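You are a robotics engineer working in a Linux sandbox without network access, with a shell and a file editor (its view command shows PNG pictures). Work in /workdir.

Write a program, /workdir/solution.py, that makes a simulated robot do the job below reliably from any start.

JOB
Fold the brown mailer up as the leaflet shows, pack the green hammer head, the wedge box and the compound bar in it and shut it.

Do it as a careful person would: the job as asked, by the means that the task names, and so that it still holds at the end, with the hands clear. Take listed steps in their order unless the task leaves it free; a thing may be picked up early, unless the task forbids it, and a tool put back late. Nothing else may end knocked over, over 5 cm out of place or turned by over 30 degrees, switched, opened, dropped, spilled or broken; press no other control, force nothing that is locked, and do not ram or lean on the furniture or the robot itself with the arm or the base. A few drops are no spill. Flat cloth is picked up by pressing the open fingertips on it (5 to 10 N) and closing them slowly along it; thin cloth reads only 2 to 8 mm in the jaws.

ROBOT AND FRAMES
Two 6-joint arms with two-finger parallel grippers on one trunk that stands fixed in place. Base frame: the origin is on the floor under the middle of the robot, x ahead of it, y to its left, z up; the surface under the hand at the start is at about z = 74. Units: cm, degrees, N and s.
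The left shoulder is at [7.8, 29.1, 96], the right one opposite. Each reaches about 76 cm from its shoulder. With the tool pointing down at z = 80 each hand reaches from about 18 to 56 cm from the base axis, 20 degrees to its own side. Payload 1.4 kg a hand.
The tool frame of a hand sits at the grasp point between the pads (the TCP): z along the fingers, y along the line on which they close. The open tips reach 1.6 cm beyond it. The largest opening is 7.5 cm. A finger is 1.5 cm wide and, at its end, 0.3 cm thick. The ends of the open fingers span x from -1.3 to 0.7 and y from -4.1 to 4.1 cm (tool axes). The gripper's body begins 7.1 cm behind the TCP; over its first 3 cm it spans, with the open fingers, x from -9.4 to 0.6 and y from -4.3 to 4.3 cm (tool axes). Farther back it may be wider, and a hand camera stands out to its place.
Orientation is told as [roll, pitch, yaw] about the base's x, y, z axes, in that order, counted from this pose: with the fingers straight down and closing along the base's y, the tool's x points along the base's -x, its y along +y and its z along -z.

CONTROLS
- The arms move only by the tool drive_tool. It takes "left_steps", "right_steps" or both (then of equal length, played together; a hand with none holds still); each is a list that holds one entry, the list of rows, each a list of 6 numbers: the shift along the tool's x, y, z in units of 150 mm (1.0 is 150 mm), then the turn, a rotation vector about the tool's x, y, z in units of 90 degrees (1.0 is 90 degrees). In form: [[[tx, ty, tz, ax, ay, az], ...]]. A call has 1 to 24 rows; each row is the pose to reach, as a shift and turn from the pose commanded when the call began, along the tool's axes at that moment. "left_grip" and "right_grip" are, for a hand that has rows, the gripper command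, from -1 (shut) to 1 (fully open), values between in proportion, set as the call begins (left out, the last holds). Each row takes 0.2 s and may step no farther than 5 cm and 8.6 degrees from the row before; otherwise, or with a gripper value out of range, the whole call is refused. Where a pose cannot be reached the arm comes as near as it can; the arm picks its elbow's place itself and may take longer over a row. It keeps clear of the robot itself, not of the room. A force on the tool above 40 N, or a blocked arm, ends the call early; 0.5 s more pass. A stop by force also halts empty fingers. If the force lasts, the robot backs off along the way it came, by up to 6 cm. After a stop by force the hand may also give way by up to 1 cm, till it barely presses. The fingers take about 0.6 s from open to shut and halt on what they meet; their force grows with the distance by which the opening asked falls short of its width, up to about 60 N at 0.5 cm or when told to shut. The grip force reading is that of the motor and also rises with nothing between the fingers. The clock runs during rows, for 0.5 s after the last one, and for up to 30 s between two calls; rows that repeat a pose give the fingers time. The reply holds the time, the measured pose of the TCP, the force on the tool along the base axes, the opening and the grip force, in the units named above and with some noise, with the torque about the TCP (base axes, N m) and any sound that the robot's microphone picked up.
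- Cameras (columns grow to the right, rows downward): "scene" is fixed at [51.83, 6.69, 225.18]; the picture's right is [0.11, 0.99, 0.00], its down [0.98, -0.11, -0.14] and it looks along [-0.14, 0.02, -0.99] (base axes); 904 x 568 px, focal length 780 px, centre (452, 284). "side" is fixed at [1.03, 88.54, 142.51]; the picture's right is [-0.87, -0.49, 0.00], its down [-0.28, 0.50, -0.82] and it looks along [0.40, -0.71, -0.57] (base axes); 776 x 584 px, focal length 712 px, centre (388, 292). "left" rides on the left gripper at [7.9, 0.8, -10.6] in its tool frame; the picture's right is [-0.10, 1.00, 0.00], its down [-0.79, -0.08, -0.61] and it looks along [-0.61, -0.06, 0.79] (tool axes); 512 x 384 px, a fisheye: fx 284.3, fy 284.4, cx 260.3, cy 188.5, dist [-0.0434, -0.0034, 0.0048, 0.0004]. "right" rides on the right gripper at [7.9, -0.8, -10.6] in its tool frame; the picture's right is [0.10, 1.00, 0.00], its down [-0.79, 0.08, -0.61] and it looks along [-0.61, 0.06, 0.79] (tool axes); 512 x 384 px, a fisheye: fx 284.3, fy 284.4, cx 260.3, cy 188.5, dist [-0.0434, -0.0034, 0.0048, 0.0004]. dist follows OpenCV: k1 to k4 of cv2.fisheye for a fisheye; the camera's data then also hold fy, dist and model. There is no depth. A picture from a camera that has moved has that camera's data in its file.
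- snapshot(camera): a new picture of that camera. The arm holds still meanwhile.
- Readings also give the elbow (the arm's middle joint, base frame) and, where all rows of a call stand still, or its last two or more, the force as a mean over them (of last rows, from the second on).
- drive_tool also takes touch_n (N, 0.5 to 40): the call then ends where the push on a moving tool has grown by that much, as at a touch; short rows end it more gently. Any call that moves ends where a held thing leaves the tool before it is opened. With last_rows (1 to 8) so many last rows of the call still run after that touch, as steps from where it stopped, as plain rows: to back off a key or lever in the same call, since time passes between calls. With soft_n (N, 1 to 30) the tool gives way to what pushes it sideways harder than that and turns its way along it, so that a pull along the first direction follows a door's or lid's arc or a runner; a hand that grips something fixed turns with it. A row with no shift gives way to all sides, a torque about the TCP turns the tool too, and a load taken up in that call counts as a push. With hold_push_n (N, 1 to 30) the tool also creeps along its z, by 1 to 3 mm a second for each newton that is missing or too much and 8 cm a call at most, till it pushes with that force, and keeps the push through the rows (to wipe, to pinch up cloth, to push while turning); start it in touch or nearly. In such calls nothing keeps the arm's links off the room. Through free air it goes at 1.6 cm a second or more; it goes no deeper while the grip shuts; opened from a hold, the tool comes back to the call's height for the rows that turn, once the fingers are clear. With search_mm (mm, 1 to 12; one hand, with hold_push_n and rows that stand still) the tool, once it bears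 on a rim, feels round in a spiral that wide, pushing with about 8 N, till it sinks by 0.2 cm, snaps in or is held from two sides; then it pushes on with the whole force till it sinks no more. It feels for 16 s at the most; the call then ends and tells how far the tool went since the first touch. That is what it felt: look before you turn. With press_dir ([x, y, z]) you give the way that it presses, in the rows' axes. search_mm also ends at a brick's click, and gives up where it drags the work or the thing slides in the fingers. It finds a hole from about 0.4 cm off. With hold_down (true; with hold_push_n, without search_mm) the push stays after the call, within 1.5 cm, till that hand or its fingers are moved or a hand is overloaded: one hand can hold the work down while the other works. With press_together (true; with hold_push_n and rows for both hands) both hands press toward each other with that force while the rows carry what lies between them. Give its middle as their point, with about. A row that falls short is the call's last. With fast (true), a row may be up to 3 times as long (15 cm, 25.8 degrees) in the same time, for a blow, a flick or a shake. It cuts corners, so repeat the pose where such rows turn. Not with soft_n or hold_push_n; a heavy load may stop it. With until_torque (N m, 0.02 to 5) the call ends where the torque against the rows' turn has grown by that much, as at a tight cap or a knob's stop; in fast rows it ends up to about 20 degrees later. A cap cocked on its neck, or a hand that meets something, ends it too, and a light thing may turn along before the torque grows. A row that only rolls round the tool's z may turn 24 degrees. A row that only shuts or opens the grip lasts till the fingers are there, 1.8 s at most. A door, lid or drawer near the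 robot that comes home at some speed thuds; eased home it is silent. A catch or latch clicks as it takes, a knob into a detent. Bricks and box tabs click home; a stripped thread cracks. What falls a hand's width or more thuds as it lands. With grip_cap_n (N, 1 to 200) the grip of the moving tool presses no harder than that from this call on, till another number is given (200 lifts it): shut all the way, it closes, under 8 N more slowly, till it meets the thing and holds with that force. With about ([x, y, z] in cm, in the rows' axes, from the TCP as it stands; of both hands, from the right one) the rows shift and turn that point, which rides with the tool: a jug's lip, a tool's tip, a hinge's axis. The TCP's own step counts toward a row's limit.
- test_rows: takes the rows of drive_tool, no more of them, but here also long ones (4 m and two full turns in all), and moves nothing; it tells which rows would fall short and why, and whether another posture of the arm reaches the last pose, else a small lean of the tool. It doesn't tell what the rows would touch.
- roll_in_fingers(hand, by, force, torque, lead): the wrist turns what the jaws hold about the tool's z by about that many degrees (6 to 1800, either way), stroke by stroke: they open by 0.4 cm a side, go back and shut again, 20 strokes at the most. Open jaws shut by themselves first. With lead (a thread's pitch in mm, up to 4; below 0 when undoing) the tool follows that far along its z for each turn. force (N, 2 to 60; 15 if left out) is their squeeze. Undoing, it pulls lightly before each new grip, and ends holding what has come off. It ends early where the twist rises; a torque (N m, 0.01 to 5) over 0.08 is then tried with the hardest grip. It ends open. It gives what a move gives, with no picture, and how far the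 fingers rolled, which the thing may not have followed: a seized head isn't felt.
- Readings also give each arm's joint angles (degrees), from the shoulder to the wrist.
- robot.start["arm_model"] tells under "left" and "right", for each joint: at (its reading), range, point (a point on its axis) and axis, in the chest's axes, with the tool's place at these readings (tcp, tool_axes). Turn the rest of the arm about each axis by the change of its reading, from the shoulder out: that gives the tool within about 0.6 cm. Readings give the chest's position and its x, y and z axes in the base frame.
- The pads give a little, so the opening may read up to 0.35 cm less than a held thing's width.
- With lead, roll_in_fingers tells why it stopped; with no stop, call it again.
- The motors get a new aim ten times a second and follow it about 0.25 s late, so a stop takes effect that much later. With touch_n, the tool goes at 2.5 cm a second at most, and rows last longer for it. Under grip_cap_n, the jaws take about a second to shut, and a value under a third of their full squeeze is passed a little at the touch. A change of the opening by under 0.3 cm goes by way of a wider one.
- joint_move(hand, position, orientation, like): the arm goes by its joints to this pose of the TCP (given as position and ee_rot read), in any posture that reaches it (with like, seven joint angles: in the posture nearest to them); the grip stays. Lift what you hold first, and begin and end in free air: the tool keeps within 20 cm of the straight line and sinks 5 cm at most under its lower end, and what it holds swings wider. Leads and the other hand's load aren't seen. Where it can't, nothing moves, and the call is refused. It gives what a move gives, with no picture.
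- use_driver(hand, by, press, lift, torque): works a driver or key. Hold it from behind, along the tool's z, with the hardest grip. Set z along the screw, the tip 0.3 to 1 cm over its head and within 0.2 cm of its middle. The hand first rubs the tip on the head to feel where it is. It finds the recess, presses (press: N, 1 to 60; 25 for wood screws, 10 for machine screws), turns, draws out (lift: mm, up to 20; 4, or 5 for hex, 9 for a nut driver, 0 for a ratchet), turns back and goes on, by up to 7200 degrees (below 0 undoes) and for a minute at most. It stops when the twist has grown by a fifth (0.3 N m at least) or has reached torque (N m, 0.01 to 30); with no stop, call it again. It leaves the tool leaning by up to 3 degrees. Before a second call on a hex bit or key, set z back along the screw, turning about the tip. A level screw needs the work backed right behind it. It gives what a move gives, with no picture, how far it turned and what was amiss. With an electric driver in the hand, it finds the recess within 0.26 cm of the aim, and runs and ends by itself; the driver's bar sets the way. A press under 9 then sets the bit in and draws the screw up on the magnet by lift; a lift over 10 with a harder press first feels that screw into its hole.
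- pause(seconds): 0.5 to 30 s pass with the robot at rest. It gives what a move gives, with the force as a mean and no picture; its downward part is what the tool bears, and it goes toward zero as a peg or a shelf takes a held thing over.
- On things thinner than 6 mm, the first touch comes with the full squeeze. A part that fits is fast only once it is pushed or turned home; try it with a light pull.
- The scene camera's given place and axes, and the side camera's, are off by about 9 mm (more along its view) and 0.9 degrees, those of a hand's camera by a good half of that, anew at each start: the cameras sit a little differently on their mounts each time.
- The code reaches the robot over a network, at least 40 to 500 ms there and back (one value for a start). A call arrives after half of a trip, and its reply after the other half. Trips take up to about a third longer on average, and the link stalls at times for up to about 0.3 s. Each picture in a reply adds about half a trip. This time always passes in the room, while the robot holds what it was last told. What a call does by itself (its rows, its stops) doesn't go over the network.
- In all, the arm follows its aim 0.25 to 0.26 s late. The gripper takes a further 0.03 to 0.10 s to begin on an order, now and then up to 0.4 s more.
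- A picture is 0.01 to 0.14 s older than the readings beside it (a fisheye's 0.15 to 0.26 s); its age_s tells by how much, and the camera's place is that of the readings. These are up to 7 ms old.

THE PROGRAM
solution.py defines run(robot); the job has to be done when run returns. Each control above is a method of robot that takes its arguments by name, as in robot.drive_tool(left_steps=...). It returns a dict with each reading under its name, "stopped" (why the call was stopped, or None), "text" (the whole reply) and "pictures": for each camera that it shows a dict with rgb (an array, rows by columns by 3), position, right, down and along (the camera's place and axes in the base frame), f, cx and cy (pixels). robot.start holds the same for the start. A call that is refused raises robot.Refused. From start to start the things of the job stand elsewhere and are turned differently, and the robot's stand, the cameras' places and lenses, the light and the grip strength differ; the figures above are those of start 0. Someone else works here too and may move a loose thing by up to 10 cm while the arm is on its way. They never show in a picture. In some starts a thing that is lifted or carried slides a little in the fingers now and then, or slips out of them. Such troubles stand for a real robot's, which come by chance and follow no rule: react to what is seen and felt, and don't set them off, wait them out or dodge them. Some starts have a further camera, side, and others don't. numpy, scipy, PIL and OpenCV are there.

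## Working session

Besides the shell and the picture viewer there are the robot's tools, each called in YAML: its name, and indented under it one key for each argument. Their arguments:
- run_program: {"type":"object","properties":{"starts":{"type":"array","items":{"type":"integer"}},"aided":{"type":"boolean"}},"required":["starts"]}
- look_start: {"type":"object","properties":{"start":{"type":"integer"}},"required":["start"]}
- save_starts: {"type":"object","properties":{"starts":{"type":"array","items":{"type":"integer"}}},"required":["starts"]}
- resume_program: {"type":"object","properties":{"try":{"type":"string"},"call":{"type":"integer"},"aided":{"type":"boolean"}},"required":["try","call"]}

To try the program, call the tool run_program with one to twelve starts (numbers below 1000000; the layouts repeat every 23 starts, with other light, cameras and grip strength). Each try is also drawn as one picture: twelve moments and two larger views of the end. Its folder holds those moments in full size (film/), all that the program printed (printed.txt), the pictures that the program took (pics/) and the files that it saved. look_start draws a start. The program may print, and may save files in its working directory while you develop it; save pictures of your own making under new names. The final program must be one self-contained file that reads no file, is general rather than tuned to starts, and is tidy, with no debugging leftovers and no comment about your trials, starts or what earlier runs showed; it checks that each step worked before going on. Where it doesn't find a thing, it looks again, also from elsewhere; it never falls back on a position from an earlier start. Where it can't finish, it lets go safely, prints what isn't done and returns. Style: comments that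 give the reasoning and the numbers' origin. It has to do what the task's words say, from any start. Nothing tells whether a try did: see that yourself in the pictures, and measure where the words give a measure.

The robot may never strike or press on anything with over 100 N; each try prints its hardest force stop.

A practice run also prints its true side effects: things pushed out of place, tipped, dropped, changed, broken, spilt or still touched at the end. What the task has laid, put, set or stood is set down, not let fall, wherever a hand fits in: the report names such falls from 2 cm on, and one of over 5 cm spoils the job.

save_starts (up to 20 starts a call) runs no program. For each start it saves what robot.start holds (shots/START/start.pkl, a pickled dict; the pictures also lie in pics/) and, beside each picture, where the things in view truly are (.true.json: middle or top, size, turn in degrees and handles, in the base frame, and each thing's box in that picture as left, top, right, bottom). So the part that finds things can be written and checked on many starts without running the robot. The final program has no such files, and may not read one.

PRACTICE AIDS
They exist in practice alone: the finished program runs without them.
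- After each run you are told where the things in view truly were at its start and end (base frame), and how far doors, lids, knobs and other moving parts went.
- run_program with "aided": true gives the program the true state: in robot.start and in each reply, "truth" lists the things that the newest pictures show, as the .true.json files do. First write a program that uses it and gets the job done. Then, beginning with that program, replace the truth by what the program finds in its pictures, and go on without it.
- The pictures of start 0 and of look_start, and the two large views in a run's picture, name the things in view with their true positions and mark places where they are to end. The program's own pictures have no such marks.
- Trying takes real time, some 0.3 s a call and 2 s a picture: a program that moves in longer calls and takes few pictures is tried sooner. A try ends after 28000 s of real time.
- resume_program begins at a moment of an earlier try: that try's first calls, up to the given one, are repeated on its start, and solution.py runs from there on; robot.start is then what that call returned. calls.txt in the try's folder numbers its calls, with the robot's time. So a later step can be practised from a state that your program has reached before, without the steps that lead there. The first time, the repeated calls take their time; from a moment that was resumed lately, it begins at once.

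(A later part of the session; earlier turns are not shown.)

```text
truly, parts that move: brown mailer left back ear turns from 90 (shut) to 0 (open) degrees: 0 at the start, -10.5 to 143.8 on the way, 89.6 at the end; brown mailer left outer wall turns from 90 (shut) to 0 (open) degrees: 0 at the start, -0.1 to 90.4 on the way, 89.6 at the end; brown mailer left wall top turns from 90 (shut) to 0 (open) degrees: 0 at the start, -0.1 to 97.9 on the way, 82 at the end; brown mailer left front ear turns from 90 (shut) to 0 (open) degrees: -0 at the start, -4 to 151 on the way, 89.5 at the end; brown mailer left inner wall turns from 90 (shut) to 0 (open) degrees: 0 at the start, 0 to 101.7 on the way, 97.3 at the end; brown mailer left lid wing turns from 90 (shut) to 0 (open) degrees: 0 at the start, 0 to 172 on the way, 97.7 at the end; brown mailer front wall turns from 90 (shut) to 0 (open) degrees: 0 at the start, 0 to 139.7 on the way, 86.3 at the end; brown mailer back wall turns from 90 (shut) to 0 (open) degrees: -0 at the start, -0.1 to 141.5 on the way, 91.1 at the end
The mailer is folded, packed and shut.

start 803: the program ran to its end; ended at 867 s after 656 calls; force stops 0; side effects: none; picture: runs/118_start803/film.png
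truly, at the start (base frame, cm): brown mailer middle [47.2, -12.1, 74.1], turned 21.0 degrees; green hammer head middle [53.4, 37.0, 75.1], turned -87.0 degrees; brown mailer inside top [47.0, -11.7, 74.3], turned 21.0 degrees; wedge box middle [38.0, -47.9, 74.9], turned 176.0 degrees; compound bar middle [46.5, -30.5, 74.9], turned 64.0 degrees; brown mailer left lid wing middle [29.5, 1.4, 74.1], turned to 0.0 degrees (shut 90.0, open 0.0); brown mailer left back ear middle [31.9, -7.9, 74.1], turned to 0.0 degrees (shut 90.0, open 0.0); brown mailer lid middle [40.4, 5.5, 74.1], turned to -0.0 degrees (shut 90.0, open 0.0); brown mailer left front ear middle [38.6, -25.4, 74.1], turned to -0.0 degrees (shut 90.0, open 0.0); brown mailer tuck flap middle [37.2, 13.9, 74.1], turned to -0.0 degrees (shut 90.0, open 0.0); brown mailer left inner wall middle [27.6, -19.6, 74.1], turned to 0.0 degrees (shut 90.0, open 0.0); brown mailer back wall middle [43.8, -3.2, 74.1], turned to -0.0 degrees (shut 90.0, open 0.0); brown mailer left wall top middle [30.9, -18.3, 74.1], turned to 0.0 degrees (shut 90.0, open 0.0); brown mailer left outer wall middle [34.4, -17.0, 74.1], turned to 0.0 degrees (shut 90.0, open 0.0); brown mailer front wall middle [50.6, -20.9, 74.1], turned to 0.0 degrees (shut 90.0, open 0.0); brown mailer right lid wing middle [51.3, 9.8, 74.1], turned to 0.0 degrees (shut 90.0, open 0.0)
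truly, at the end (base frame, cm): brown mailer middle [38.7, 0.5, 74.1], turned -88.0 degrees; brown mailer left wall top middle [38.4, 10.5, 80.9], turned to 81.3 degrees (shut 90.0, open 0.0); brown mailer right wall top middle [39.1, -9.5, 80.9], turned to 81.3 degrees (shut 90.0, open 0.0); brown mailer left front ear middle [34.8, 10.4, 77.5], turned to 89.5 degrees (shut 90.0, open 0.0); brown mailer left outer wall middle [38.4, 10.8, 77.5], turned to 89.6 degrees (shut 90.0, open 0.0); brown mailer left inner wall middle [38.4, 10.1, 77.7], turned to 98.0 degrees (shut 90.0, open 0.0); brown mailer left lid wing middle [38.5, 9.6, 78.1], turned to 91.1 degrees (shut 90.0, open 0.0); brown mailer right front ear middle [35.5, -9.7, 77.5], turned to 89.5 degrees (shut 90.0, open 0.0); brown mailer right outer wall middle [39.1, -9.9, 77.5], turned to 89.6 degrees (shut 90.0, open 0.0); brown mailer right inner wall middle [39.1, -9.2, 77.7], turned to 98.0 degrees (shut 90.0, open 0.0); brown mailer lid middle [38.7, 0.5, 80.6], turned to 91.1 degrees (shut 90.0, open 0.0); brown mailer front wall middle [32.4, 0.2, 77.5], turned to 86.7 degrees (shut 90.0, open 0.0); brown mailer tuck flap middle [32.8, 0.3, 77.4], turned to 88.5 degrees (shut 90.0, open 0.0); brown mailer back wall middle [44.8, 0.7, 77.5], turned to 91.1 degrees (shut 90.0, open 0.0); leaflet middle [74.8, 34.8, 87.3], turned -75.0 degrees
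truly, parts that move: brown mailer left lid wing turns from 90 (shut) to 0 (open) degrees: 0 at the start, -0.1 to 172 on the way, 91.1 at the end; brown mailer left back ear turns from 90 (shut) to 0 (open) degrees: 0 at the start, -11.7 to 143.9 on the way, 89.6 at the end; brown mailer lid turns from 90 (shut) to 0 (open) degrees: -0 at the start, -2.6 to 91.1 on the way, 91.1 at the end; brown mailer left front ear turns from 90 (shut) to 0 (open) degrees: -0 at the start, -3.8 to 151.3 on the way, 89.5 at the end; brown mailer tuck flap turns from 90 (shut) to 0 (open) degrees: -0 at the start, -0 to 107.5 on the way, 88.5 at the end; brown mailer left inner wall turns from 90 (shut) to 0 (open) degrees: 0 at the start, 0 to 108.8 on the way, 98 at the end; brown mailer back wall turns from 90 (shut) to 0 (open) degrees: -0 at the start, -0.1 to 142.3 on the way, 91.1 at the end; brown mailer left wall top turns from 90 (shut) to 0 (open) degrees: 0 at the start, -0.1 to 96.7 on the way, 81.3 at the end
The mailer is folded, packed and shut.

start 804: the program ran to its end; ended at 725 s after 680 calls; force stops 0; side effects: none; picture: runs/118_start804/film.png
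truly, at the start (base frame, cm): brown mailer middle [32.6, 18.2, 74.1], turned -125.0 degrees; green hammer head middle [46.8, 49.6, 75.1], turned -29.0 degrees; brown mailer inside top [32.9, 18.0, 74.3], turned -125.0 degrees; wedge box middle [27.3, -20.2, 74.9], turned -135.0 degrees; compound bar middle [56.7, -9.2, 74.9], turned -151.0 degrees; brown mailer front wall middle [24.8, 23.6, 74.1], turned to 0.0 degrees (shut 90.0, open 0.0); brown mailer right back ear middle [33.0, 2.4, 74.1], turned to 0.0 degrees (shut 90.0, open 0.0); brown mailer right inner wall middle [20.6, 0.9, 74.1], turned to 0.0 degrees (shut 90.0, open 0.0); brown mailer right wall top middle [22.7, 3.9, 74.1], turned to 0.0 degrees (shut 90.0, open 0.0); brown mailer right outer wall middle [24.8, 6.9, 74.1], turned to 0.0 degrees (shut 90.0, open 0.0); brown mailer left outer wall middle [40.4, 29.5, 74.1], turned to 0.0 degrees (shut 90.0, open 0.0); brown mailer left front ear middle [32.1, 34.0, 74.1], turned to -0.0 degrees (shut 90.0, open 0.0); brown mailer right lid wing middle [41.5, -2.2, 74.1], turned to 0.0 degrees (shut 90.0, open 0.0); brown mailer back wall middle [40.4, 12.8, 74.1], turned to -0.0 degrees (shut 90.0, open 0.0); brown mailer left wall top middle [42.5, 32.5, 74.1], turned to 0.0 degrees (shut 90.0, open 0.0); brown mailer left back ear middle [47.5, 23.4, 74.1], turned to 0.0 degrees (shut 90.0, open 0.0)
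truly, at the end (base frame, cm): brown mailer right wall top middle [38.0, -10.7, 80.9], turned to 81.9 degrees (shut 90.0, open 0.0); brown mailer left wall top middle [37.9, 9.3, 80.9], turned to 81.9 degrees (shut 90.0, open 0.0); brown mailer right front ear middle [34.4, -10.7, 77.5], turned to 89.5 degrees (shut 90.0, open 0.0); brown mailer right outer wall middle [38.0, -11.0, 77.5], turned to 89.6 degrees (shut 90.0, open 0.0); brown mailer right inner wall middle [38.0, -10.3, 77.6], turned to 97.4 degrees (shut 90.0, open 0.0); brown mailer left front ear middle [34.3, 9.3, 77.5], turned to 89.5 degrees (shut 90.0, open 0.0); brown mailer left outer wall middle [37.9, 9.7, 77.5], turned to 89.6 degrees (shut 90.0, open 0.0); brown mailer left inner wall middle [37.9, 8.9, 77.6], turned to 97.5 degrees (shut 90.0, open 0.0); brown mailer left lid wing middle [38.0, 8.5, 78.1], turned to 90.4 degrees (shut 90.0, open 0.0); brown mailer lid middle [38.0, -0.7, 80.6], turned to 91.1 degrees (shut 90.0, open 0.0); brown mailer front wall middle [31.6, -0.7, 77.5], turned to 86.3 degrees (shut 90.0, open 0.0); brown mailer tuck flap middle [32.1, -0.7, 77.4], turned to 88.5 degrees (shut 90.0, open 0.0); brown mailer back wall middle [44.1, -0.7, 77.5], turned to 91.1 degrees (shut 90.0, open 0.0)
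truly, parts that move: brown mailer front wall turns from 90 (shut) to 0 (open) degrees: 0 at the start, 0 to 139.6 on the way, 86.3 at the end; brown mailer right back ear turns from 90 (shut) to 0 (open) degrees: 0 at the start, -10.3 to 142 on the way, 89.6 at the end; brown mailer right inner wall turns from 90 (shut) to 0 (open) degrees: 0 at the start, 0 to 103.7 on the way, 97.4 at the end; brown mailer right wall top turns from 90 (shut) to 0 (open) degrees: 0 at the start, -0.1 to 100.1 on the way, 81.9 at the end; brown mailer right outer wall turns from 90 (shut) to 0 (open) degrees: 0 at the start, 0 to 90.4 on the way, 89.6 at the end; brown mailer left outer wall turns from 90 (shut) to 0 (open) degrees: 0 at the start, -0.1 to 90.4 on the way, 89.6 at the end; brown mailer left front ear turns from 90 (shut) to 0 (open) degrees: -0 at the start, -4.2 to 150.7 on the way, 89.5 at the end; brown mailer right lid wing turns from 90 (shut) to 0 (open) degrees: 0 at the start, 0 to 172 on the way, 90.1 at the end
Trouble with the step 'pack the compound bar': the fingers closed to 0.01 cm on the compound bar.
The mailer is folded, packed and shut.

start 805: the program ran to its end; ended at 858 s after 661 calls; force stops 0; side effects: none; picture: runs/118_start805/film.png
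truly, at the start (base frame, cm): brown mailer middle [31.3, 12.7, 74.1], turned -129.0 degrees; green hammer head middle [29.9, 43.0, 75.1], turned 113.0 degrees; brown mailer inside top [31.7, 12.5, 74.3], turned -129.0 degrees; wedge box middle [34.5, -12.6, 74.9], turned -58.0 degrees; compound bar middle [36.4, -35.3, 74.9], turned -57.0 degrees; brown mailer left front ear middle [32.1, 28.5, 74.1], turned to -0.0 degrees (shut 90.0, open 0.0); brown mailer left outer wall middle [39.9, 23.4, 74.1], turned to 0.0 degrees (shut 90.0, open 0.0); brown mailer front wall middle [24.0, 18.7, 74.1], turned to 0.0 degrees (shut 90.0, open 0.0); brown mailer left wall top middle [42.3, 26.2, 74.1], turned to 0.0 degrees (shut 90.0, open 0.0); brown mailer left inner wall middle [44.5, 29.1, 74.1], turned to 0.0 degrees (shut 90.0, open 0.0); brown mailer left back ear middle [46.6, 16.7, 74.1], turned to 0.0 degrees (shut 90.0, open 0.0); brown mailer back wall middle [38.8, 6.7, 74.1], turned to -0.0 degrees (shut 90.0, open 0.0); brown mailer right front ear middle [16.0, 8.7, 74.1], turned to -0.0 degrees (shut 90.0, open 0.0); brown mailer right outer wall middle [22.7, 2.0, 74.1], turned to 0.0 degrees (shut 90.0, open 0.0); brown mailer left lid wing middle [53.4, 9.9, 74.1], turned to 0.0 degrees (shut 90.0, open 0.0); brown mailer right back ear middle [30.6, -3.1, 74.1], turned to 0.0 degrees (shut 90.0, open 0.0)
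truly, at the end (base frame, cm): brown mailer right wall top middle [39.1, -10.7, 80.9], turned to 81.9 degrees (shut 90.0, open 0.0); brown mailer left wall top middle [38.4, 9.3, 80.9], turned to 81.8 degrees (shut 90.0, open 0.0); brown mailer right front ear middle [35.5, -10.8, 77.5], turned to 89.5 degrees (shut 90.0, open 0.0); brown mailer right outer wall middle [39.1, -11.0, 77.5], turned to 89.6 degrees (shut 90.0, open 0.0); brown mailer right inner wall middle [39.1, -10.3, 77.6], turned to 97.4 degrees (shut 90.0, open 0.0); brown mailer left outer wall middle [38.3, 9.6, 77.5], turned to 89.6 degrees (shut 90.0, open 0.0); brown mailer left front ear middle [34.8, 9.2, 77.5], turned to 89.5 degrees (shut 90.0, open 0.0); brown mailer left inner wall middle [38.4, 8.9, 77.6], turned to 97.5 degrees (shut 90.0, open 0.0); brown mailer lid middle [38.8, -0.7, 80.6], turned to 91.1 degrees (shut 90.0, open 0.0); brown mailer front wall middle [32.4, -0.9, 77.5], turned to 86.6 degrees (shut 90.0, open 0.0); brown mailer tuck flap middle [32.8, -0.9, 77.4], turned to 88.5 degrees (shut 90.0, open 0.0); leaflet middle [62.8, 48.8, 87.3], turned -74.0 degrees
truly, parts that move: brown mailer left front ear turns from 90 (shut) to 0 (open) degrees: -0 at the start, -4.1 to 151.5 on the way, 89.5 at the end; brown mailer left outer wall turns from 90 (shut) to 0 (open) degrees: 0 at the start, -0.1 to 90.4 on the way, 89.6 at the end; brown mailer front wall turns from 90 (shut) to 0 (open) degrees: 0 at the start, 0 to 139.8 on the way, 86.6 at the end; brown mailer left wall top turns from 90 (shut) to 0 (open) degrees: 0 at the start, -0.1 to 97.9 on the way, 81.8 at the end; brown mailer left inner wall turns from 90 (shut) to 0 (open) degrees: 0 at the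 start, 0 to 106.7 on the way, 97.5 at the end; brown mailer left back ear turns from 90 (shut) to 0 (open) degrees: 0 at the start, -12.6 to 146 on the way, 89.6 at the end; brown mailer back wall turns from 90 (shut) to 0 (open) degrees: -0 at the start, -0.1 to 142.8 on the way, 91.1 at the end; brown mailer right front ear turns from 90 (shut) to 0 (open) degrees: -0 at the start, -4.1 to 149.2 on the way, 89.5 at the end
The mailer is folded, packed and shut.

start 806: the program ran to its end; ended at 827 s after 633 calls; force stops 0; side effects: none; picture: runs/118_start806/film.png
truly, at the start (base frame, cm): brown mailer middle [46.7, -17.4, 74.1], turned -21.0 degrees; green hammer head middle [33.3, 12.6, 75.1], turned -33.0 degrees; brown mailer inside top [46.9, -17.0, 74.3], turned -21.0 degrees; wedge box middle [31.7, -34.7, 74.9], turned 81.0 degrees; compound bar middle [39.8, -48.7, 74.9], turned -13.0 degrees; brown mailer left inner wall middle [27.1, -10.0, 74.1], turned to 0.0 degrees (shut 90.0, open 0.0); brown mailer left wall top middle [30.4, -11.2, 74.1], turned to 0.0 degrees (shut 90.0, open 0.0); brown mailer left back ear middle [38.1, -4.1, 74.1], turned to 0.0 degrees (shut 90.0, open 0.0); brown mailer left outer wall middle [33.9, -12.5, 74.1], turned to 0.0 degrees (shut 90.0, open 0.0); brown mailer left lid wing middle [42.4, 4.5, 74.1], turned to 0.0 degrees (shut 90.0, open 0.0); brown mailer left front ear middle [31.5, -21.6, 74.1], turned to -0.0 degrees (shut 90.0, open 0.0); brown mailer front wall middle [43.4, -26.2, 74.1], turned to 0.0 degrees (shut 90.0, open 0.0); brown mailer back wall middle [50.1, -8.4, 74.1], turned to -0.0 degrees (shut 90.0, open 0.0); brown mailer right front ear middle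 [55.4, -30.6, 74.1], turned to -0.0 degrees (shut 90.0, open 0.0); brown mailer lid middle [53.4, 0.3, 74.1], turned to -0.0 degrees (shut 90.0, open 0.0); brown mailer tuck flap middle [56.5, 8.7, 74.1], turned to -0.0 degrees (shut 90.0, open 0.0)
truly, at the end (base frame, cm): brown mailer middle [37.6, -0.6, 74.1], turned -90.0 degrees; green hammer head middle [37.2, 4.3, 75.4], turned 90.0 degrees; brown mailer inside top [38.0, -0.6, 74.3], turned -90.0 degrees; brown mailer right wall top middle [37.6, -10.7, 80.9], turned to 81.3 degrees (shut 90.0, open 0.0); brown mailer left wall top middle [37.7, 9.4, 80.9], turned to 81.5 degrees (shut 90.0, open 0.0); brown mailer right front ear middle [34.0, -10.6, 77.5], turned to 89.5 degrees (shut 90.0, open 0.0); brown mailer right outer wall middle [37.6, -11.0, 77.5], turned to 89.6 degrees (shut 90.0, open 0.0); brown mailer right inner wall middle [37.6, -10.3, 77.7], turned to 98.0 degrees (shut 90.0, open 0.0); brown mailer right lid wing middle [37.7, -9.7, 78.1], turned to 93.1 degrees (shut 90.0, open 0.0); brown mailer left front ear middle [34.1, 9.4, 77.5], turned to 89.5 degrees (shut 90.0, open 0.0); brown mailer left outer wall middle [37.7, 9.7, 77.5], turned to 89.6 degrees (shut 90.0, open 0.0); brown mailer right back ear middle [40.9, -10.7, 77.3], turned to 89.6 degrees (shut 90.0, open 0.0); brown mailer left inner wall middle [37.7, 9.0, 77.7], turned to 97.9 degrees (shut 90.0, open 0.0); brown mailer left back ear middle [41.0, 9.4, 77.3], turned to 89.6 degrees (shut 90.0, open 0.0); brown mailer lid middle [37.7, -0.6, 80.6], turned to 91.1 degrees (shut 90.0, open 0.0); brown mailer front wall middle [31.3, -0.6, 77.5], turned to 86.3 degrees (shut 90.0, open 0.0)
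truly, parts that move: brown mailer left inner wall turns from 90 (shut) to 0 (open) degrees: 0 at the start, 0 to 100.3 on the way, 97.9 at the end; brown mailer left wall top turns from 90 (shut) to 0 (open) degrees: 0 at the start, 0 to 97.2 on the way, 81.5 at the end; brown mailer left back ear turns from 90 (shut) to 0 (open) degrees: 0 at the start, -10.6 to 142.8 on the way, 89.6 at the end; brown mailer left outer wall turns from 90 (shut) to 0 (open) degrees: 0 at the start, -0.1 to 90.4 on the way, 89.6 at the end; brown mailer left lid wing turns from 90 (shut) to 0 (open) degrees: 0 at the start, 0 to 172 on the way, 90.1 at the end; brown mailer left front ear turns from 90 (shut) to 0 (open) degrees: -0 at the start, -3.8 to 150.1 on the way, 89.5 at the end; brown mailer front wall turns from 90 (shut) to 0 (open) degrees: 0 at the start, 0 to 139.6 on the way, 86.3 at the end; brown mailer back wall turns from 90 (shut) to 0 (open) degrees: -0 at the start, -0.1 to 141.8 on the way, 91.1 at the end
The mailer is folded, packed and shut.

start 807: the program ran to its end; ended at 878 s after 693 calls; force stops 0; side effects: none; picture: runs/118_start807/film.png
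truly, at the start (base frame, cm): brown mailer middle [44.7, 27.4, 74.1], turned 124.0 degrees; green hammer head middle [39.2, 56.4, 75.1], turned 12.0 degrees; brown mailer inside top [44.3, 27.2, 74.3], turned 124.0 degrees; wedge box middle [36.9, -20.6, 74.9], turned -179.0 degrees; compound bar middle [56.5, -10.0, 74.9], turned 89.0 degrees; brown mailer right back ear middle [29.8, 32.8, 74.1], turned to 0.0 degrees (shut 90.0, open 0.0); brown mailer back wall middle [36.7, 22.1, 74.1], turned to -0.0 degrees (shut 90.0, open 0.0); brown mailer right lid wing middle [22.4, 26.6, 74.1], turned to 0.0 degrees (shut 90.0, open 0.0); brown mailer lid middle [29.0, 16.9, 74.1], turned to -0.0 degrees (shut 90.0, open 0.0); brown mailer right outer wall middle [37.0, 38.8, 74.1], turned to 0.0 degrees (shut 90.0, open 0.0); brown mailer left lid wing middle [35.5, 7.1, 74.1], turned to 0.0 degrees (shut 90.0, open 0.0); brown mailer right wall top middle [35.0, 41.8, 74.1], turned to 0.0 degrees (shut 90.0, open 0.0); brown mailer tuck flap middle [21.5, 11.9, 74.1], turned to -0.0 degrees (shut 90.0, open 0.0); brown mailer right inner wall middle [33.0, 44.8, 74.1], turned to 0.0 degrees (shut 90.0, open 0.0); brown mailer left back ear middle [44.0, 11.6, 74.1], turned to 0.0 degrees (shut 90.0, open 0.0); brown mailer right front ear middle [45.3, 43.2, 74.1], turned to -0.0 degrees (shut 90.0, open 0.0)
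truly, at the end (base frame, cm): brown mailer left wall top middle [37.3, 10.6, 80.9], turned to 80.8 degrees (shut 90.0, open 0.0); brown mailer right wall top middle [38.1, -9.4, 80.9], turned to 82.3 degrees (shut 90.0, open 0.0); brown mailer left outer wall middle [37.3, 10.9, 77.5], turned to 89.7 degrees (shut 90.0, open 0.0); brown mailer left inner wall middle [37.3, 10.2, 77.7], turned to 98.5 degrees (shut 90.0, open 0.0); brown mailer right front ear middle [34.5, -9.6, 77.5], turned to 89.5 degrees (shut 90.0, open 0.0); brown mailer right outer wall middle [38.1, -9.7, 77.5], turned to 89.6 degrees (shut 90.0, open 0.0); brown mailer right inner wall middle [38.1, -9.0, 77.6], turned to 97.1 degrees (shut 90.0, open 0.0); brown mailer lid middle [37.7, 0.6, 80.6], turned to 91.1 degrees (shut 90.0, open 0.0); brown mailer front wall middle [31.3, 0.3, 77.5], turned to 86.9 degrees (shut 90.0, open 0.0); brown mailer tuck flap middle [31.8, 0.4, 77.4], turned to 88.5 degrees (shut 90.0, open 0.0); brown mailer back wall middle [43.8, 0.8, 77.5], turned to 91.1 degrees (shut 90.0, open 0.0)
truly, parts that move: brown mailer right back ear turns from 90 (shut) to 0 (open) degrees: 0 at the start, -10.3 to 143.6 on the way, 89.6 at the end; brown mailer back wall turns from 90 (shut) to 0 (open) degrees: -0 at the start, -0.1 to 141.7 on the way, 91.1 at the end; brown mailer right lid wing turns from 90 (shut) to 0 (open) degrees: 0 at the start, 0 to 172 on the way, 94.4 at the end; brown mailer lid turns from 90 (shut) to 0 (open) degrees: -0 at the start, -1.6 to 91.1 on the way, 91.1 at the end; brown mailer right outer wall turns from 90 (shut) to 0 (open) degrees: 0 at the start, 0 to 90.4 on the way, 89.6 at the end; brown mailer left lid wing turns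 from 90 (shut) to 0 (open) degrees: 0 at the start, 0 to 172 on the way, 92.4 at the end; brown mailer right wall top turns from 90 (shut) to 0 (open) degrees: 0 at the start, -0.1 to 100.3 on the way, 82.3 at the end; brown mailer tuck flap turns from 90 (shut) to 0 (open) degrees: -0 at the start, -0 to 107.5 on the way, 88.5 at the end
Trouble with the step 'clear the wedge box away': stopped in row 14 (right hand): the held thing left the tool; the commanded pose is now the measured one.
The mailer is folded, packed and shut.

start 808: the program ran to its end; ended at 858 s after 647 calls; force stops 0; side effects: none; picture: runs/118_start808/film.png
truly, at the start (base frame, cm): brown mailer middle [33.0, 6.6, 74.1], turned -100.0 degrees; green hammer head middle [24.3, 43.4, 75.1], turned -19.0 degrees; brown mailer inside top [33.4, 6.5, 74.3], turned -100.0 degrees; wedge box middle [27.6, -23.9, 74.9], turned 25.0 degrees; compound bar middle [45.8, -16.4, 74.9], turned 21.0 degrees; brown mailer right wall top middle [29.8, -10.5, 74.1], turned to 0.0 degrees (shut 90.0, open 0.0); brown mailer right inner wall middle [29.2, -14.1, 74.1], turned to 0.0 degrees (shut 90.0, open 0.0); brown mailer right outer wall middle [30.5, -6.9, 74.1], turned to 0.0 degrees (shut 90.0, open 0.0); brown mailer left front ear middle [26.1, 20.8, 74.1], turned to -0.0 degrees (shut 90.0, open 0.0); brown mailer left outer wall middle [35.5, 20.1, 74.1], turned to 0.0 degrees (shut 90.0, open 0.0); brown mailer right back ear middle [39.9, -7.6, 74.1], turned to 0.0 degrees (shut 90.0, open 0.0); brown mailer front wall middle [23.7, 8.3, 74.1], turned to 0.0 degrees (shut 90.0, open 0.0); brown mailer left wall top middle [36.1, 23.7, 74.1], turned to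 0.0 degrees (shut 90.0, open 0.0); brown mailer right front ear middle [21.5, -4.3, 74.1], turned to -0.0 degrees (shut 90.0, open 0.0); brown mailer left inner wall middle [36.8, 27.3, 74.1], turned to 0.0 degrees (shut 90.0, open 0.0); brown mailer left back ear middle [44.5, 17.4, 74.1], turned to 0.0 degrees (shut 90.0, open 0.0)
truly, at the end (base frame, cm): brown mailer middle [38.7, -1.0, 74.1], turned -91.0 degrees; green hammer head middle [38.8, 4.0, 75.4], turned -91.0 degrees; wedge box middle [38.5, -0.9, 75.2], turned 0.0 degrees; compound bar middle [38.9, -5.8, 75.2], turned 0.0 degrees; brown mailer right wall top middle [38.6, -11.0, 80.9], turned to 81.2 degrees (shut 90.0, open 0.0); brown mailer left wall top middle [38.8, 9.1, 80.9], turned to 81.3 degrees (shut 90.0, open 0.0); brown mailer right front ear middle [35.0, -10.9, 77.5], turned to 89.5 degrees (shut 90.0, open 0.0); brown mailer right outer wall middle [38.6, -11.3, 77.5], turned to 89.7 degrees (shut 90.0, open 0.0); brown mailer right inner wall middle [38.6, -10.6, 77.7], turned to 98.1 degrees (shut 90.0, open 0.0); brown mailer left front ear middle [35.2, 9.1, 77.5], turned to 89.5 degrees (shut 90.0, open 0.0); brown mailer left outer wall middle [38.8, 9.4, 77.5], turned to 89.7 degrees (shut 90.0, open 0.0); brown mailer left inner wall middle [38.8, 8.7, 77.7], turned to 98.1 degrees (shut 90.0, open 0.0); brown mailer left lid wing middle [38.8, 7.9, 78.1], turned to 98.1 degrees (shut 90.0, open 0.0); brown mailer left back ear middle [42.1, 9.0, 77.3], turned to 89.6 degrees (shut 90.0, open 0.0); brown mailer lid middle [38.7, -1.0, 80.6], turned to 91.1 degrees (shut 90.0, open 0.0); brown mailer front wall middle [32.3, -0.9, 77.5], turned to 86.4 degrees (shut 90.0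, open 0.0)
truly, parts that move: brown mailer right wall top turns from 90 (shut) to 0 (open) degrees: 0 at the start, -0.1 to 100.5 on the way, 81.2 at the end; brown mailer right inner wall turns from 90 (shut) to 0 (open) degrees: 0 at the start, 0 to 110 on the way, 98.1 at the end; brown mailer right outer wall turns from 90 (shut) to 0 (open) degrees: 0 at the start, 0 to 90.4 on the way, 89.7 at the end; brown mailer left front ear turns from 90 (shut) to 0 (open) degrees: -0 at the start, -3.9 to 150.8 on the way, 89.5 at the end; brown mailer left outer wall turns from 90 (shut) to 0 (open) degrees: 0 at the start, -0.1 to 90.4 on the way, 89.7 at the end; brown mailer right back ear turns from 90 (shut) to 0 (open) degrees: 0 at the start, -9.3 to 141.4 on the way, 89.6 at the end; brown mailer front wall turns from 90 (shut) to 0 (open) degrees: 0 at the start, 0 to 139.6 on the way, 86.4 at the end; brown mailer left wall top turns from 90 (shut) to 0 (open) degrees: 0 at the start, -0.1 to 94.1 on the way, 81.3 at the end
The mailer is folded, packed and shut.

start 809: the program ran to its end; ended at 861 s after 775 calls; force stops 3, the hardest at 47 N; side effects: none; picture: runs/118_start809/film.png
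truly, at the start (base frame, cm): brown mailer middle [25.6, -7.2, 74.1], turned -104.0 degrees; green hammer head middle [42.4, 20.8, 75.1], turned -36.0 degrees; brown mailer inside top [26.0, -7.3, 74.3], turned -104.0 degrees; wedge box middle [30.0, -42.2, 74.9], turned 130.0 degrees; compound bar middle [48.1, -35.9, 74.9], turned -30.0 degrees; brown mailer left outer wall middle [29.0, 6.0, 74.1], turned to 0.0 degrees (shut 90.0, open 0.0); brown mailer left wall top middle [29.9, 9.6, 74.1], turned to 0.0 degrees (shut 90.0, open 0.0); brown mailer left back ear middle [37.8, 2.8, 74.1], turned to 0.0 degrees (shut 90.0, open 0.0); brown mailer left front ear middle [19.7, 7.4, 74.1], turned to -0.0 degrees (shut 90.0, open 0.0); brown mailer left inner wall middle [30.8, 13.1, 74.1], turned to 0.0 degrees (shut 90.0, open 0.0); brown mailer front wall middle [16.4, -4.9, 74.1], turned to 0.0 degrees (shut 90.0, open 0.0); brown mailer back wall middle [34.8, -9.6, 74.1], turned to -0.0 degrees (shut 90.0, open 0.0); brown mailer left lid wing middle [46.8, -0.5, 74.1], turned to 0.0 degrees (shut 90.0, open 0.0); brown mailer lid middle [43.9, -11.9, 74.1], turned to -0.0 degrees (shut 90.0, open 0.0); brown mailer right outer wall middle [22.2, -20.5, 74.1], turned to 0.0 degrees (shut 90.0, open 0.0); brown mailer right back ear middle [31.6, -21.9, 74.1], turned to 0.0 degrees (shut 90.0, open 0.0)
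truly, at the end (base frame, cm): brown mailer left wall top middle [40.0, 10.5, 80.9], turned to 82.2 degrees (shut 90.0, open 0.0); brown mailer right wall top middle [39.6, -9.5, 80.9], turned to 81.3 degrees (shut 90.0, open 0.0); brown mailer left front ear middle [36.4, 10.6, 77.5], turned to 89.5 degrees (shut 90.0, open 0.0); brown mailer left outer wall middle [40.0, 10.8, 77.5], turned to 89.6 degrees (shut 90.0, open 0.0); brown mailer right front ear middle [36.0, -9.5, 77.5], turned to 89.5 degrees (shut 90.0, open 0.0); brown mailer right outer wall middle [39.6, -9.9, 77.5], turned to 89.6 degrees (shut 90.0, open 0.0); brown mailer left inner wall middle [40.0, 10.1, 77.6], turned to 97.1 degrees (shut 90.0, open 0.0); brown mailer left lid wing middle [40.0, 9.4, 78.1], turned to 96.1 degrees (shut 90.0, open 0.0); brown mailer right inner wall middle [39.6, -9.1, 77.7], turned to 98.0 degrees (shut 90.0, open 0.0); brown mailer right lid wing middle [39.7, -8.6, 78.1], turned to 91.7 degrees (shut 90.0, open 0.0); brown mailer lid middle [39.8, 0.5, 80.6], turned to 91.1 degrees (shut 90.0, open 0.0); brown mailer front wall middle [33.4, 0.6, 77.5], turned to 86.4 degrees (shut 90.0, open 0.0); brown mailer tuck flap middle [33.9, 0.6, 77.4], turned to 88.5 degrees (shut 90.0, open 0.0); brown mailer back wall middle [45.9, 0.4, 77.5], turned to 91.1 degrees (shut 90.0, open 0.0); leaflet middle [70.5, 28.1, 87.3], turned -89.0 degrees
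truly, parts that move: brown mailer left outer wall turns from 90 (shut) to 0 (open) degrees: 0 at the start, -0.1 to 90.4 on the way, 89.6 at the end; brown mailer left wall top turns from 90 (shut) to 0 (open) degrees: 0 at the start, -0.1 to 100.5 on the way, 82.2 at the end; brown mailer left back ear turns from 90 (shut) to 0 (open) degrees: 0 at the start, -10.5 to 142.7 on the way, 89.6 at the end; brown mailer left front ear turns from 90 (shut) to 0 (open) degrees: -0 at the start, -4.6 to 151.4 on the way, 89.5 at the end; brown mailer left inner wall turns from 90 (shut) to 0 (open) degrees: 0 at the start, 0 to 101.6 on the way, 97.1 at the end; brown mailer front wall turns from 90 (shut) to 0 (open) degrees: 0 at the start, 0 to 139.9 on the way, 86.4 at the end; brown mailer back wall turns from 90 (shut) to 0 (open) degrees: -0 at the start, -0.1 to 141.7 on the way, 91.1 at the end; brown mailer left lid wing turns from 90 (shut) to 0 (open) degrees: 0 at the start, 0 to 172 on the way, 96.1 at the end
Trouble with the step 'clear the compound bar away': stopped in row 8 (right hand): the held thing left the tool; the commanded pose is now the measured one.
Trouble with the step 'lock the first side': stopped in row 5 (right hand): the force on the tool passed its limit at 46 N (the readings are from after the stop); the commanded pose is now the measured one.
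Trouble with the step 'lock the second side': the side is not where the fingers feel for it.
Trouble with the step 'pack the compound bar': stopped in row 8 (right hand): the held thing left the tool; the commanded pose is now the measured one.
The mailer is folded, packed and shut.

start 810: the program ran to its end; ended at 761 s after 661 calls; force stops 0; side effects: none; picture: runs/118_start810/film.png
truly, at the start (base frame, cm): brown mailer middle [45.3, 14.6, 74.1], turned -117.0 degrees; green hammer head middle [33.3, 42.4, 75.1], turned 31.0 degrees; brown mailer inside top [45.7, 14.4, 74.3], turned -117.0 degrees; wedge box middle [43.5, -29.6, 74.9], turned 119.0 degrees; compound bar middle [45.0, -20.7, 74.9], turned -12.0 degrees; brown mailer right inner wall middle [35.8, -4.2, 74.1], turned to 0.0 degrees (shut 90.0, open 0.0); brown mailer right wall top middle [37.5, -0.9, 74.1], turned to 0.0 degrees (shut 90.0, open 0.0); brown mailer right outer wall middle [39.1, 2.4, 74.1], turned to 0.0 degrees (shut 90.0, open 0.0); brown mailer right front ear middle [31.2, 7.5, 74.1], turned to -0.0 degrees (shut 90.0, open 0.0); brown mailer front wall middle [36.9, 18.9, 74.1], turned to 0.0 degrees (shut 90.0, open 0.0); brown mailer right back ear middle [47.9, -1.0, 74.1], turned to 0.0 degrees (shut 90.0, open 0.0); brown mailer left front ear middle [42.7, 30.2, 74.1], turned to -0.0 degrees (shut 90.0, open 0.0); brown mailer right lid wing middle [56.9, -4.4, 74.1], turned to 0.0 degrees (shut 90.0, open 0.0); brown mailer back wall middle [53.8, 10.3, 74.1], turned to -0.0 degrees (shut 90.0, open 0.0); brown mailer left outer wall middle [51.5, 26.8, 74.1], turned to 0.0 degrees (shut 90.0, open 0.0); brown mailer left wall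 top middle [53.2, 30.1, 74.1], turned to 0.0 degrees (shut 90.0, open 0.0)
truly, at the end (base frame, cm): brown mailer right wall top middle [37.6, -11.4, 80.9], turned to 81.2 degrees (shut 90.0, open 0.0); brown mailer left wall top middle [37.9, 8.6, 80.9], turned to 81.8 degrees (shut 90.0, open 0.0); brown mailer right front ear middle [34.0, -11.3, 77.5], turned to 89.5 degrees (shut 90.0, open 0.0); brown mailer right outer wall middle [37.6, -11.7, 77.5], turned to 89.7 degrees (shut 90.0, open 0.0); brown mailer right inner wall middle [37.6, -11.0, 77.7], turned to 98.1 degrees (shut 90.0, open 0.0); brown mailer left front ear middle [34.3, 8.7, 77.5], turned to 89.5 degrees (shut 90.0, open 0.0); brown mailer left outer wall middle [37.9, 9.0, 77.5], turned to 89.6 degrees (shut 90.0, open 0.0); brown mailer left inner wall middle [37.9, 8.3, 77.6], turned to 97.5 degrees (shut 90.0, open 0.0); brown mailer left lid wing middle [38.0, 7.8, 78.1], turned to 89.8 degrees (shut 90.0, open 0.0); brown mailer lid middle [37.8, -1.4, 80.6], turned to 91.1 degrees (shut 90.0, open 0.0); brown mailer front wall middle [31.4, -1.3, 77.5], turned to 86.5 degrees (shut 90.0, open 0.0); brown mailer tuck flap middle [31.9, -1.3, 77.4], turned to 88.5 degrees (shut 90.0, open 0.0); brown mailer back wall middle [43.9, -1.5, 77.5], turned to 91.1 degrees (shut 90.0, open 0.0)
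truly, parts that move: brown mailer right inner wall turns from 90 (shut) to 0 (open) degrees: 0 at the start, -0.3 to 102.7 on the way, 98.1 at the end; brown mailer right wall top turns from 90 (shut) to 0 (open) degrees: 0 at the start, -0.2 to 90.9 on the way, 81.2 at the end; brown mailer right outer wall turns from 90 (shut) to 0 (open) degrees: 0 at the start, -0.1 to 90.5 on the way, 89.7 at the end; brown mailer right front ear turns from 90 (shut) to 0 (open) degrees: -0 at the start, -3.8 to 150 on the way, 89.5 at the end; brown mailer front wall turns from 90 (shut) to 0 (open) degrees: 0 at the start, 0 to 139.4 on the way, 86.5 at the end; brown mailer right back ear turns from 90 (shut) to 0 (open) degrees: 0 at the start, -12 to 143.3 on the way, 89.6 at the end; brown mailer left front ear turns from 90 (shut) to 0 (open) degrees: -0 at the start, -3.8 to 151.4 on the way, 89.5 at the end; brown mailer right lid wing turns from 90 (shut) to 0 (open) degrees: 0 at the start, 0 to 172 on the way, 90.9 at the end
The mailer is folded, packed and shut.

start 811: the program ran to its end; ended at 956 s after 653 calls; force stops 0; side effects: none; picture: runs/118_start811/film.png
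truly, at the start (base frame, cm): brown mailer middle [41.8, -0.3, 74.1], turned -93.0 degrees; green hammer head middle [30.8, 34.7, 75.1], turned -45.0 degrees; brown mailer inside top [42.2, -0.3, 74.3], turned -93.0 degrees; wedge box middle [40.8, -37.6, 74.9], turned 99.0 degrees; compound bar middle [51.2, -18.5, 74.9], turned -165.0 degrees; brown mailer front wall middle [32.3, 0.1, 74.1], turned to 0.0 degrees (shut 90.0, open 0.0); brown mailer left front ear middle [33.0, 12.8, 74.1], turned to -0.0 degrees (shut 90.0, open 0.0); brown mailer right front ear middle [31.8, -12.6, 74.1], turned to -0.0 degrees (shut 90.0, open 0.0); brown mailer right wall top middle [41.0, -17.7, 74.1], turned to 0.0 degrees (shut 90.0, open 0.0); brown mailer right inner wall middle [40.8, -21.3, 74.1], turned to 0.0 degrees (shut 90.0, open 0.0); brown mailer right outer wall middle [41.2, -14.0, 74.1], turned to 0.0 degrees (shut 90.0, open 0.0); brown mailer left outer wall middle [42.4, 13.4, 74.1], turned to 0.0 degrees (shut 90.0, open 0.0); brown mailer left wall top middle [42.6, 17.0, 74.1], turned to 0.0 degrees (shut 90.0, open 0.0); brown mailer left inner wall middle [42.7, 20.7, 74.1], turned to 0.0 degrees (shut 90.0, open 0.0); brown mailer right back ear middle [50.6, -13.5, 74.1], turned to -0.0 degrees (shut 90.0, open 0.0); brown mailer left back ear middle [51.7, 12.0, 74.1], turned to 0.0 degrees (shut 90.0, open 0.0)
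truly, at the end (base frame, cm): brown mailer right wall top middle [37.1, -10.5, 80.9], turned to 81.2 degrees (shut 90.0, open 0.0); brown mailer left wall top middle [37.5, 9.5, 80.9], turned to 81.8 degrees (shut 90.0, open 0.0); brown mailer right outer wall middle [37.1, -10.9, 77.5], turned to 89.7 degrees (shut 90.0, open 0.0); brown mailer right front ear middle [33.5, -10.5, 77.5], turned to 89.5 degrees (shut 90.0, open 0.0); brown mailer left front ear middle [33.9, 9.6, 77.5], turned to 89.5 degrees (shut 90.0, open 0.0); brown mailer left outer wall middle [37.5, 9.8, 77.5], turned to 89.6 degrees (shut 90.0, open 0.0); brown mailer right inner wall middle [37.1, -10.2, 77.7], turned to 98.1 degrees (shut 90.0, open 0.0); brown mailer left inner wall middle [37.5, 9.1, 77.6], turned to 97.5 degrees (shut 90.0, open 0.0); brown mailer left lid wing middle [37.5, 8.7, 78.1], turned to 90.3 degrees (shut 90.0, open 0.0); brown mailer lid middle [37.3, -0.5, 80.6], turned to 91.1 degrees (shut 90.0, open 0.0); brown mailer front wall middle [31.0, -0.4, 77.5], turned to 86.5 degrees (shut 90.0, open 0.0); brown mailer tuck flap middle [31.4, -0.4, 77.4], turned to 88.5 degrees (shut 90.0, open 0.0); brown mailer back wall middle [43.4, -0.6, 77.5], turned to 91.1 degrees (shut 90.0, open 0.0); leaflet middle [72.1, 43.0, 87.3], turned -105.0 degrees
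truly, parts that move: brown mailer front wall turns from 90 (shut) to 0 (open) degrees: 0 at the start, 0 to 139.2 on the way, 86.5 at the end; brown mailer left front ear turns from 90 (shut) to 0 (open) degrees: -0 at the start, -3.6 to 151.9 on the way, 89.5 at the end; brown mailer right front ear turns from 90 (shut) to 0 (open) degrees: -0 at the start, -3.6 to 150.8 on the way, 89.5 at the end; brown mailer right wall top turns from 90 (shut) to 0 (open) degrees: 0 at the start, -0.1 to 99.9 on the way, 81.2 at the end; brown mailer right inner wall turns from 90 (shut) to 0 (open) degrees: 0 at the start, 0 to 109.9 on the way, 98.1 at the end; brown mailer right outer wall turns from 90 (shut) to 0 (open) degrees: 0 at the start, 0 to 90.4 on the way, 89.7 at the end; brown mailer left outer wall turns from 90 (shut) to 0 (open) degrees: 0 at the start, -0.1 to 90.4 on the way, 89.6 at the end; brown mailer left wall top turns from 90 (shut) to 0 (open) degrees: 0 at the start, -0.1 to 98.1 on the way, 81.8 at the end
The mailer is folded, packed and shut.
```

```bash
cd /workdir && cat /tmp/chk2.py && python3 /tmp/chk2.py 118 && ls runs/118_start800 && ls runs/118_start800/film
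```

```text
import glob, json, re, numpy as np
from PIL import Image, ImageDraw
runs = sorted(glob.glob('runs/'+__import__('sys').argv[1]+'_start*'))
W=300; H=250
out = Image.new('RGB', (W*6, H*4))
for i, r in enumerate(runs):
    pics = sorted(glob.glob(r+'/pics/*.png'), key=lambda p:int(p.split('/')[-1].split('_')[0]))
    L = [(int(p.split('/')[-1].split('_')[0]), p.split('_')[-1][:-4], p) for p in pics]
    # last pair of lone hand pictures ~10 calls apart = last pick and place
    last = None
    for a, b in zip(L, L[1:]):
        if a[1] in ('left','right') and b[1]==a[1] and b[0]-a[0] >= 7:
            last = b[0]
    sc = [x for x in L if x[1]=='scene']
    packed = next(x for x in sc if x[0] > last)
    for j, x in enumerate((packed, sc[-1])):
        c = json.load(open(x[2][:-4]+'.json'))
        d = np.array([38,0,78.])-np.array(c['position'])
        u = c['cx']+c['f']*d@np.array(c['right'])/(d@np.array(c['along']))
        v = c['cy']+c['f']*d@np.array(c['down'])/(d@np.array(c['along']))
        s = c['f']/(d@np.array(c['along']))
        im = Image.open(x[2]).convert('RGB').crop((int(u-21*s), int(v-17.5*s), int(u+21*s), int(v+17.5*s))).resize((W,H), Image.LANCZOS)
        a = np.asarray(im)/255.; im = Image.fromarray((np.clip(a/np.percentile(a,99.7),0,1)**0.75*255).astype('uint8'))
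        ImageDraw.Draw(im).text((3,3), f"{r[14:]} #{x[0]}", fill='yellow')
        out.paste(im, (((i%3)*2+j)*W, (i//3)*H))
out.save('v/chk.png')
calls.txt
film
film.png
pics
printed.txt
solution.py
00_0s.png
01_84s.png
02_147s.png
03_287s.png
04_414s.png
05_505s.png
06_652s.png
07_732s.png
08_811s.png
09_870s.png
10_913s.png
11_979s.png
```

View /workdir/v/chk.png

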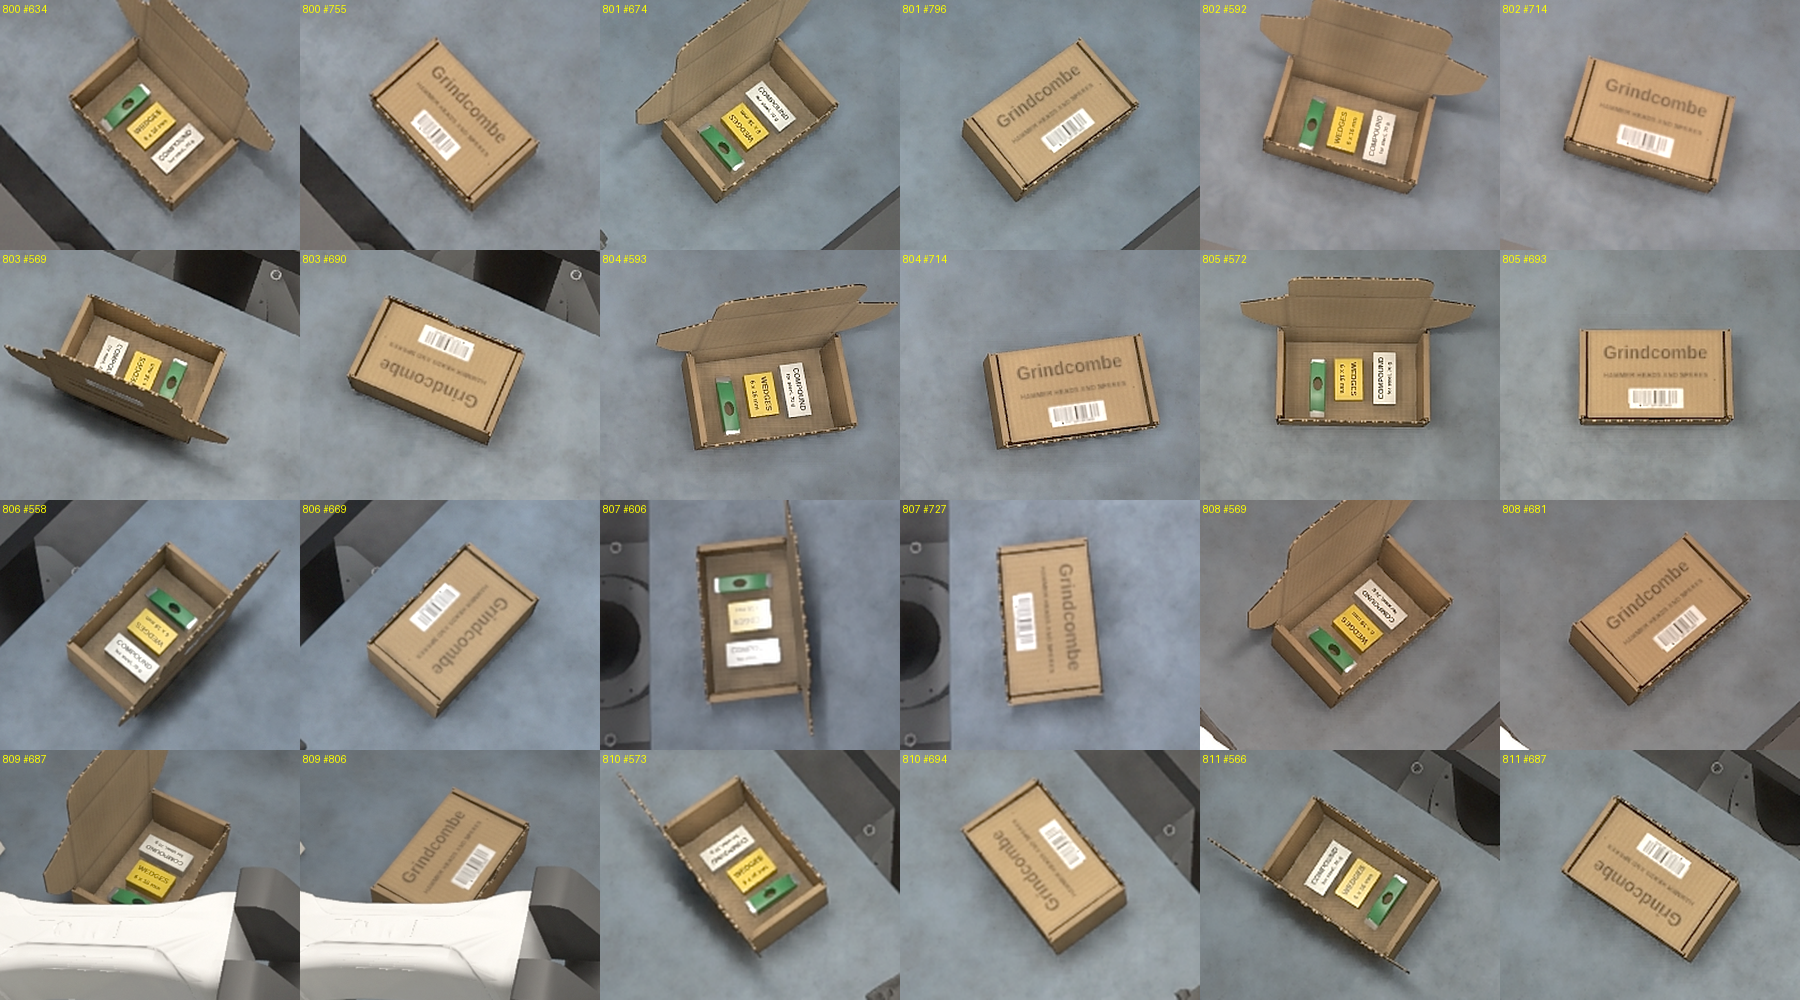

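```bash
cd /workdir && for s in 800 801 809; do echo == $s; grep -n -i "force on the tool\|stopped" runs/118_start$s/calls.txt | cut -c1-260 | head -30; done; head -5 runs/118_start800/calls.txt | cut -c1-300
```

```text
== 800
== 801
== 809
1 1.6 s joint_move
2 3.1 s joint_move
3 3.4 s snapshot
4 3.8 s snapshot
5 4.4 s snapshot
```

```bash
cd /workdir && grep -n "    def \|^class \|^def " new/h_fold.py
```

```text
9:def locked(side, rim=82, liner=98):
15:class Hands(Arranger):
25:    def frame(self, h):
28:    def way(self, h, place, axes, force=ZERO, step=2.5, finger=0):
35:    def go(self, h, *ways, **options):
38:    def fly(self, h, *way):
41:    def lag(self, h):
45:    def insist(self, h, most, within=0.2, tries=3):
55:    def trace(self, h, *ways, most=5, extra=ZERO, **options):
66:    def hold(self, h, u, v, axes, force=18, height=0.3):
73:    def lift(self, h, by=8):
77:    def pinch(self, h, angle, force=0, moment=0, r=2.5):
84:    def take_front(self, h):
101:    def let_go(self, angle=87):
110:    def bring(self, h, *pose):
124:    def anchor(self, h, *pose):
132:    def follow(self):
140:class Walls(Hands):
147:    def nip(self, h):
152:        def at(angle, force=0, share=1.05, z=0, step=2.5, shove=0):
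176:    def raise_front(self):
179:        def at(angle, force, push, bite=2):
216:    def front_station(self):
221:    def crease_front(self):
231:    def tilt(self, h, angle):
237:    def behind(self, angle, r=20.2, share=1, out=0):
248:    def raise_back(self):
276:    def crease_back(self, propped=False):
304:    def ear(self, h, end, to=147):
308:        def at(angle, force=2):
323:    def fold_ears(self, h):
331:    def on_side(self, wall, roll=0, width=6.8, share=1):
338:        def along(angle):
353:    def raise_side(self, h, wall, roll):
378:    def catch_side(self, h, wall):
382:        def at(angle, side, force=2, width=7.5):
397:    def behind_lid(self, angle, force=0, out=0, step=2.5):
400:    def prop(self, h):
408:    def unprop(self, h):
411:    def straighten(self, h, *meanwhile):
434:    def crease_rim(self, h):
438:        def at(force, lean=10, width=1.4):
442:        def level(width):
468:    def roll_in(self, h, first):
481:    def pinch_side(self, h):
490:    def latch(self, h):
508:    def loose_sides(self):
511:    def roll(self, h):
514:    def stands(self, h):
518:    def lock_side(self):
550:class Lid(Walls):
553:    def on_lid(self, lid, u, s, out=0):
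557:    def lean(self):
562:    def swing_wing(self, h, to=105):
565:        def at(angle, moment=0, out=0):
579:    def squeeze_wing(self, h):
585:        def at(angle, width=6.8, share=1):
605:    def fold_wing(self, h):
619:    def bend_flap(self, h, to=70):
622:        def at(angle, moment=0, out=0):
640:    def backstop(self, force=0, out=0):
644:    def straddled(self, h):
653:    def tuck(self, h):
657:        def at(lid, flap, width=7.2):
696:    def shut(self):
699:        def press(lid, lean, force, width=7.5, out=0.3):
727:class Folder(Lid):
732:    def pack(self, name):
754:    def packed(self, name):
758:    def retreat(self):
776:    def achieve(self, goal, done, action, *arguments):
795:    def bend(self, least, panels, action, *arguments):
800:    def prepare(self):
811:    def erect(self):
824:    def close(self):
839:    def is_shut(self):
843:    def job(self):
```

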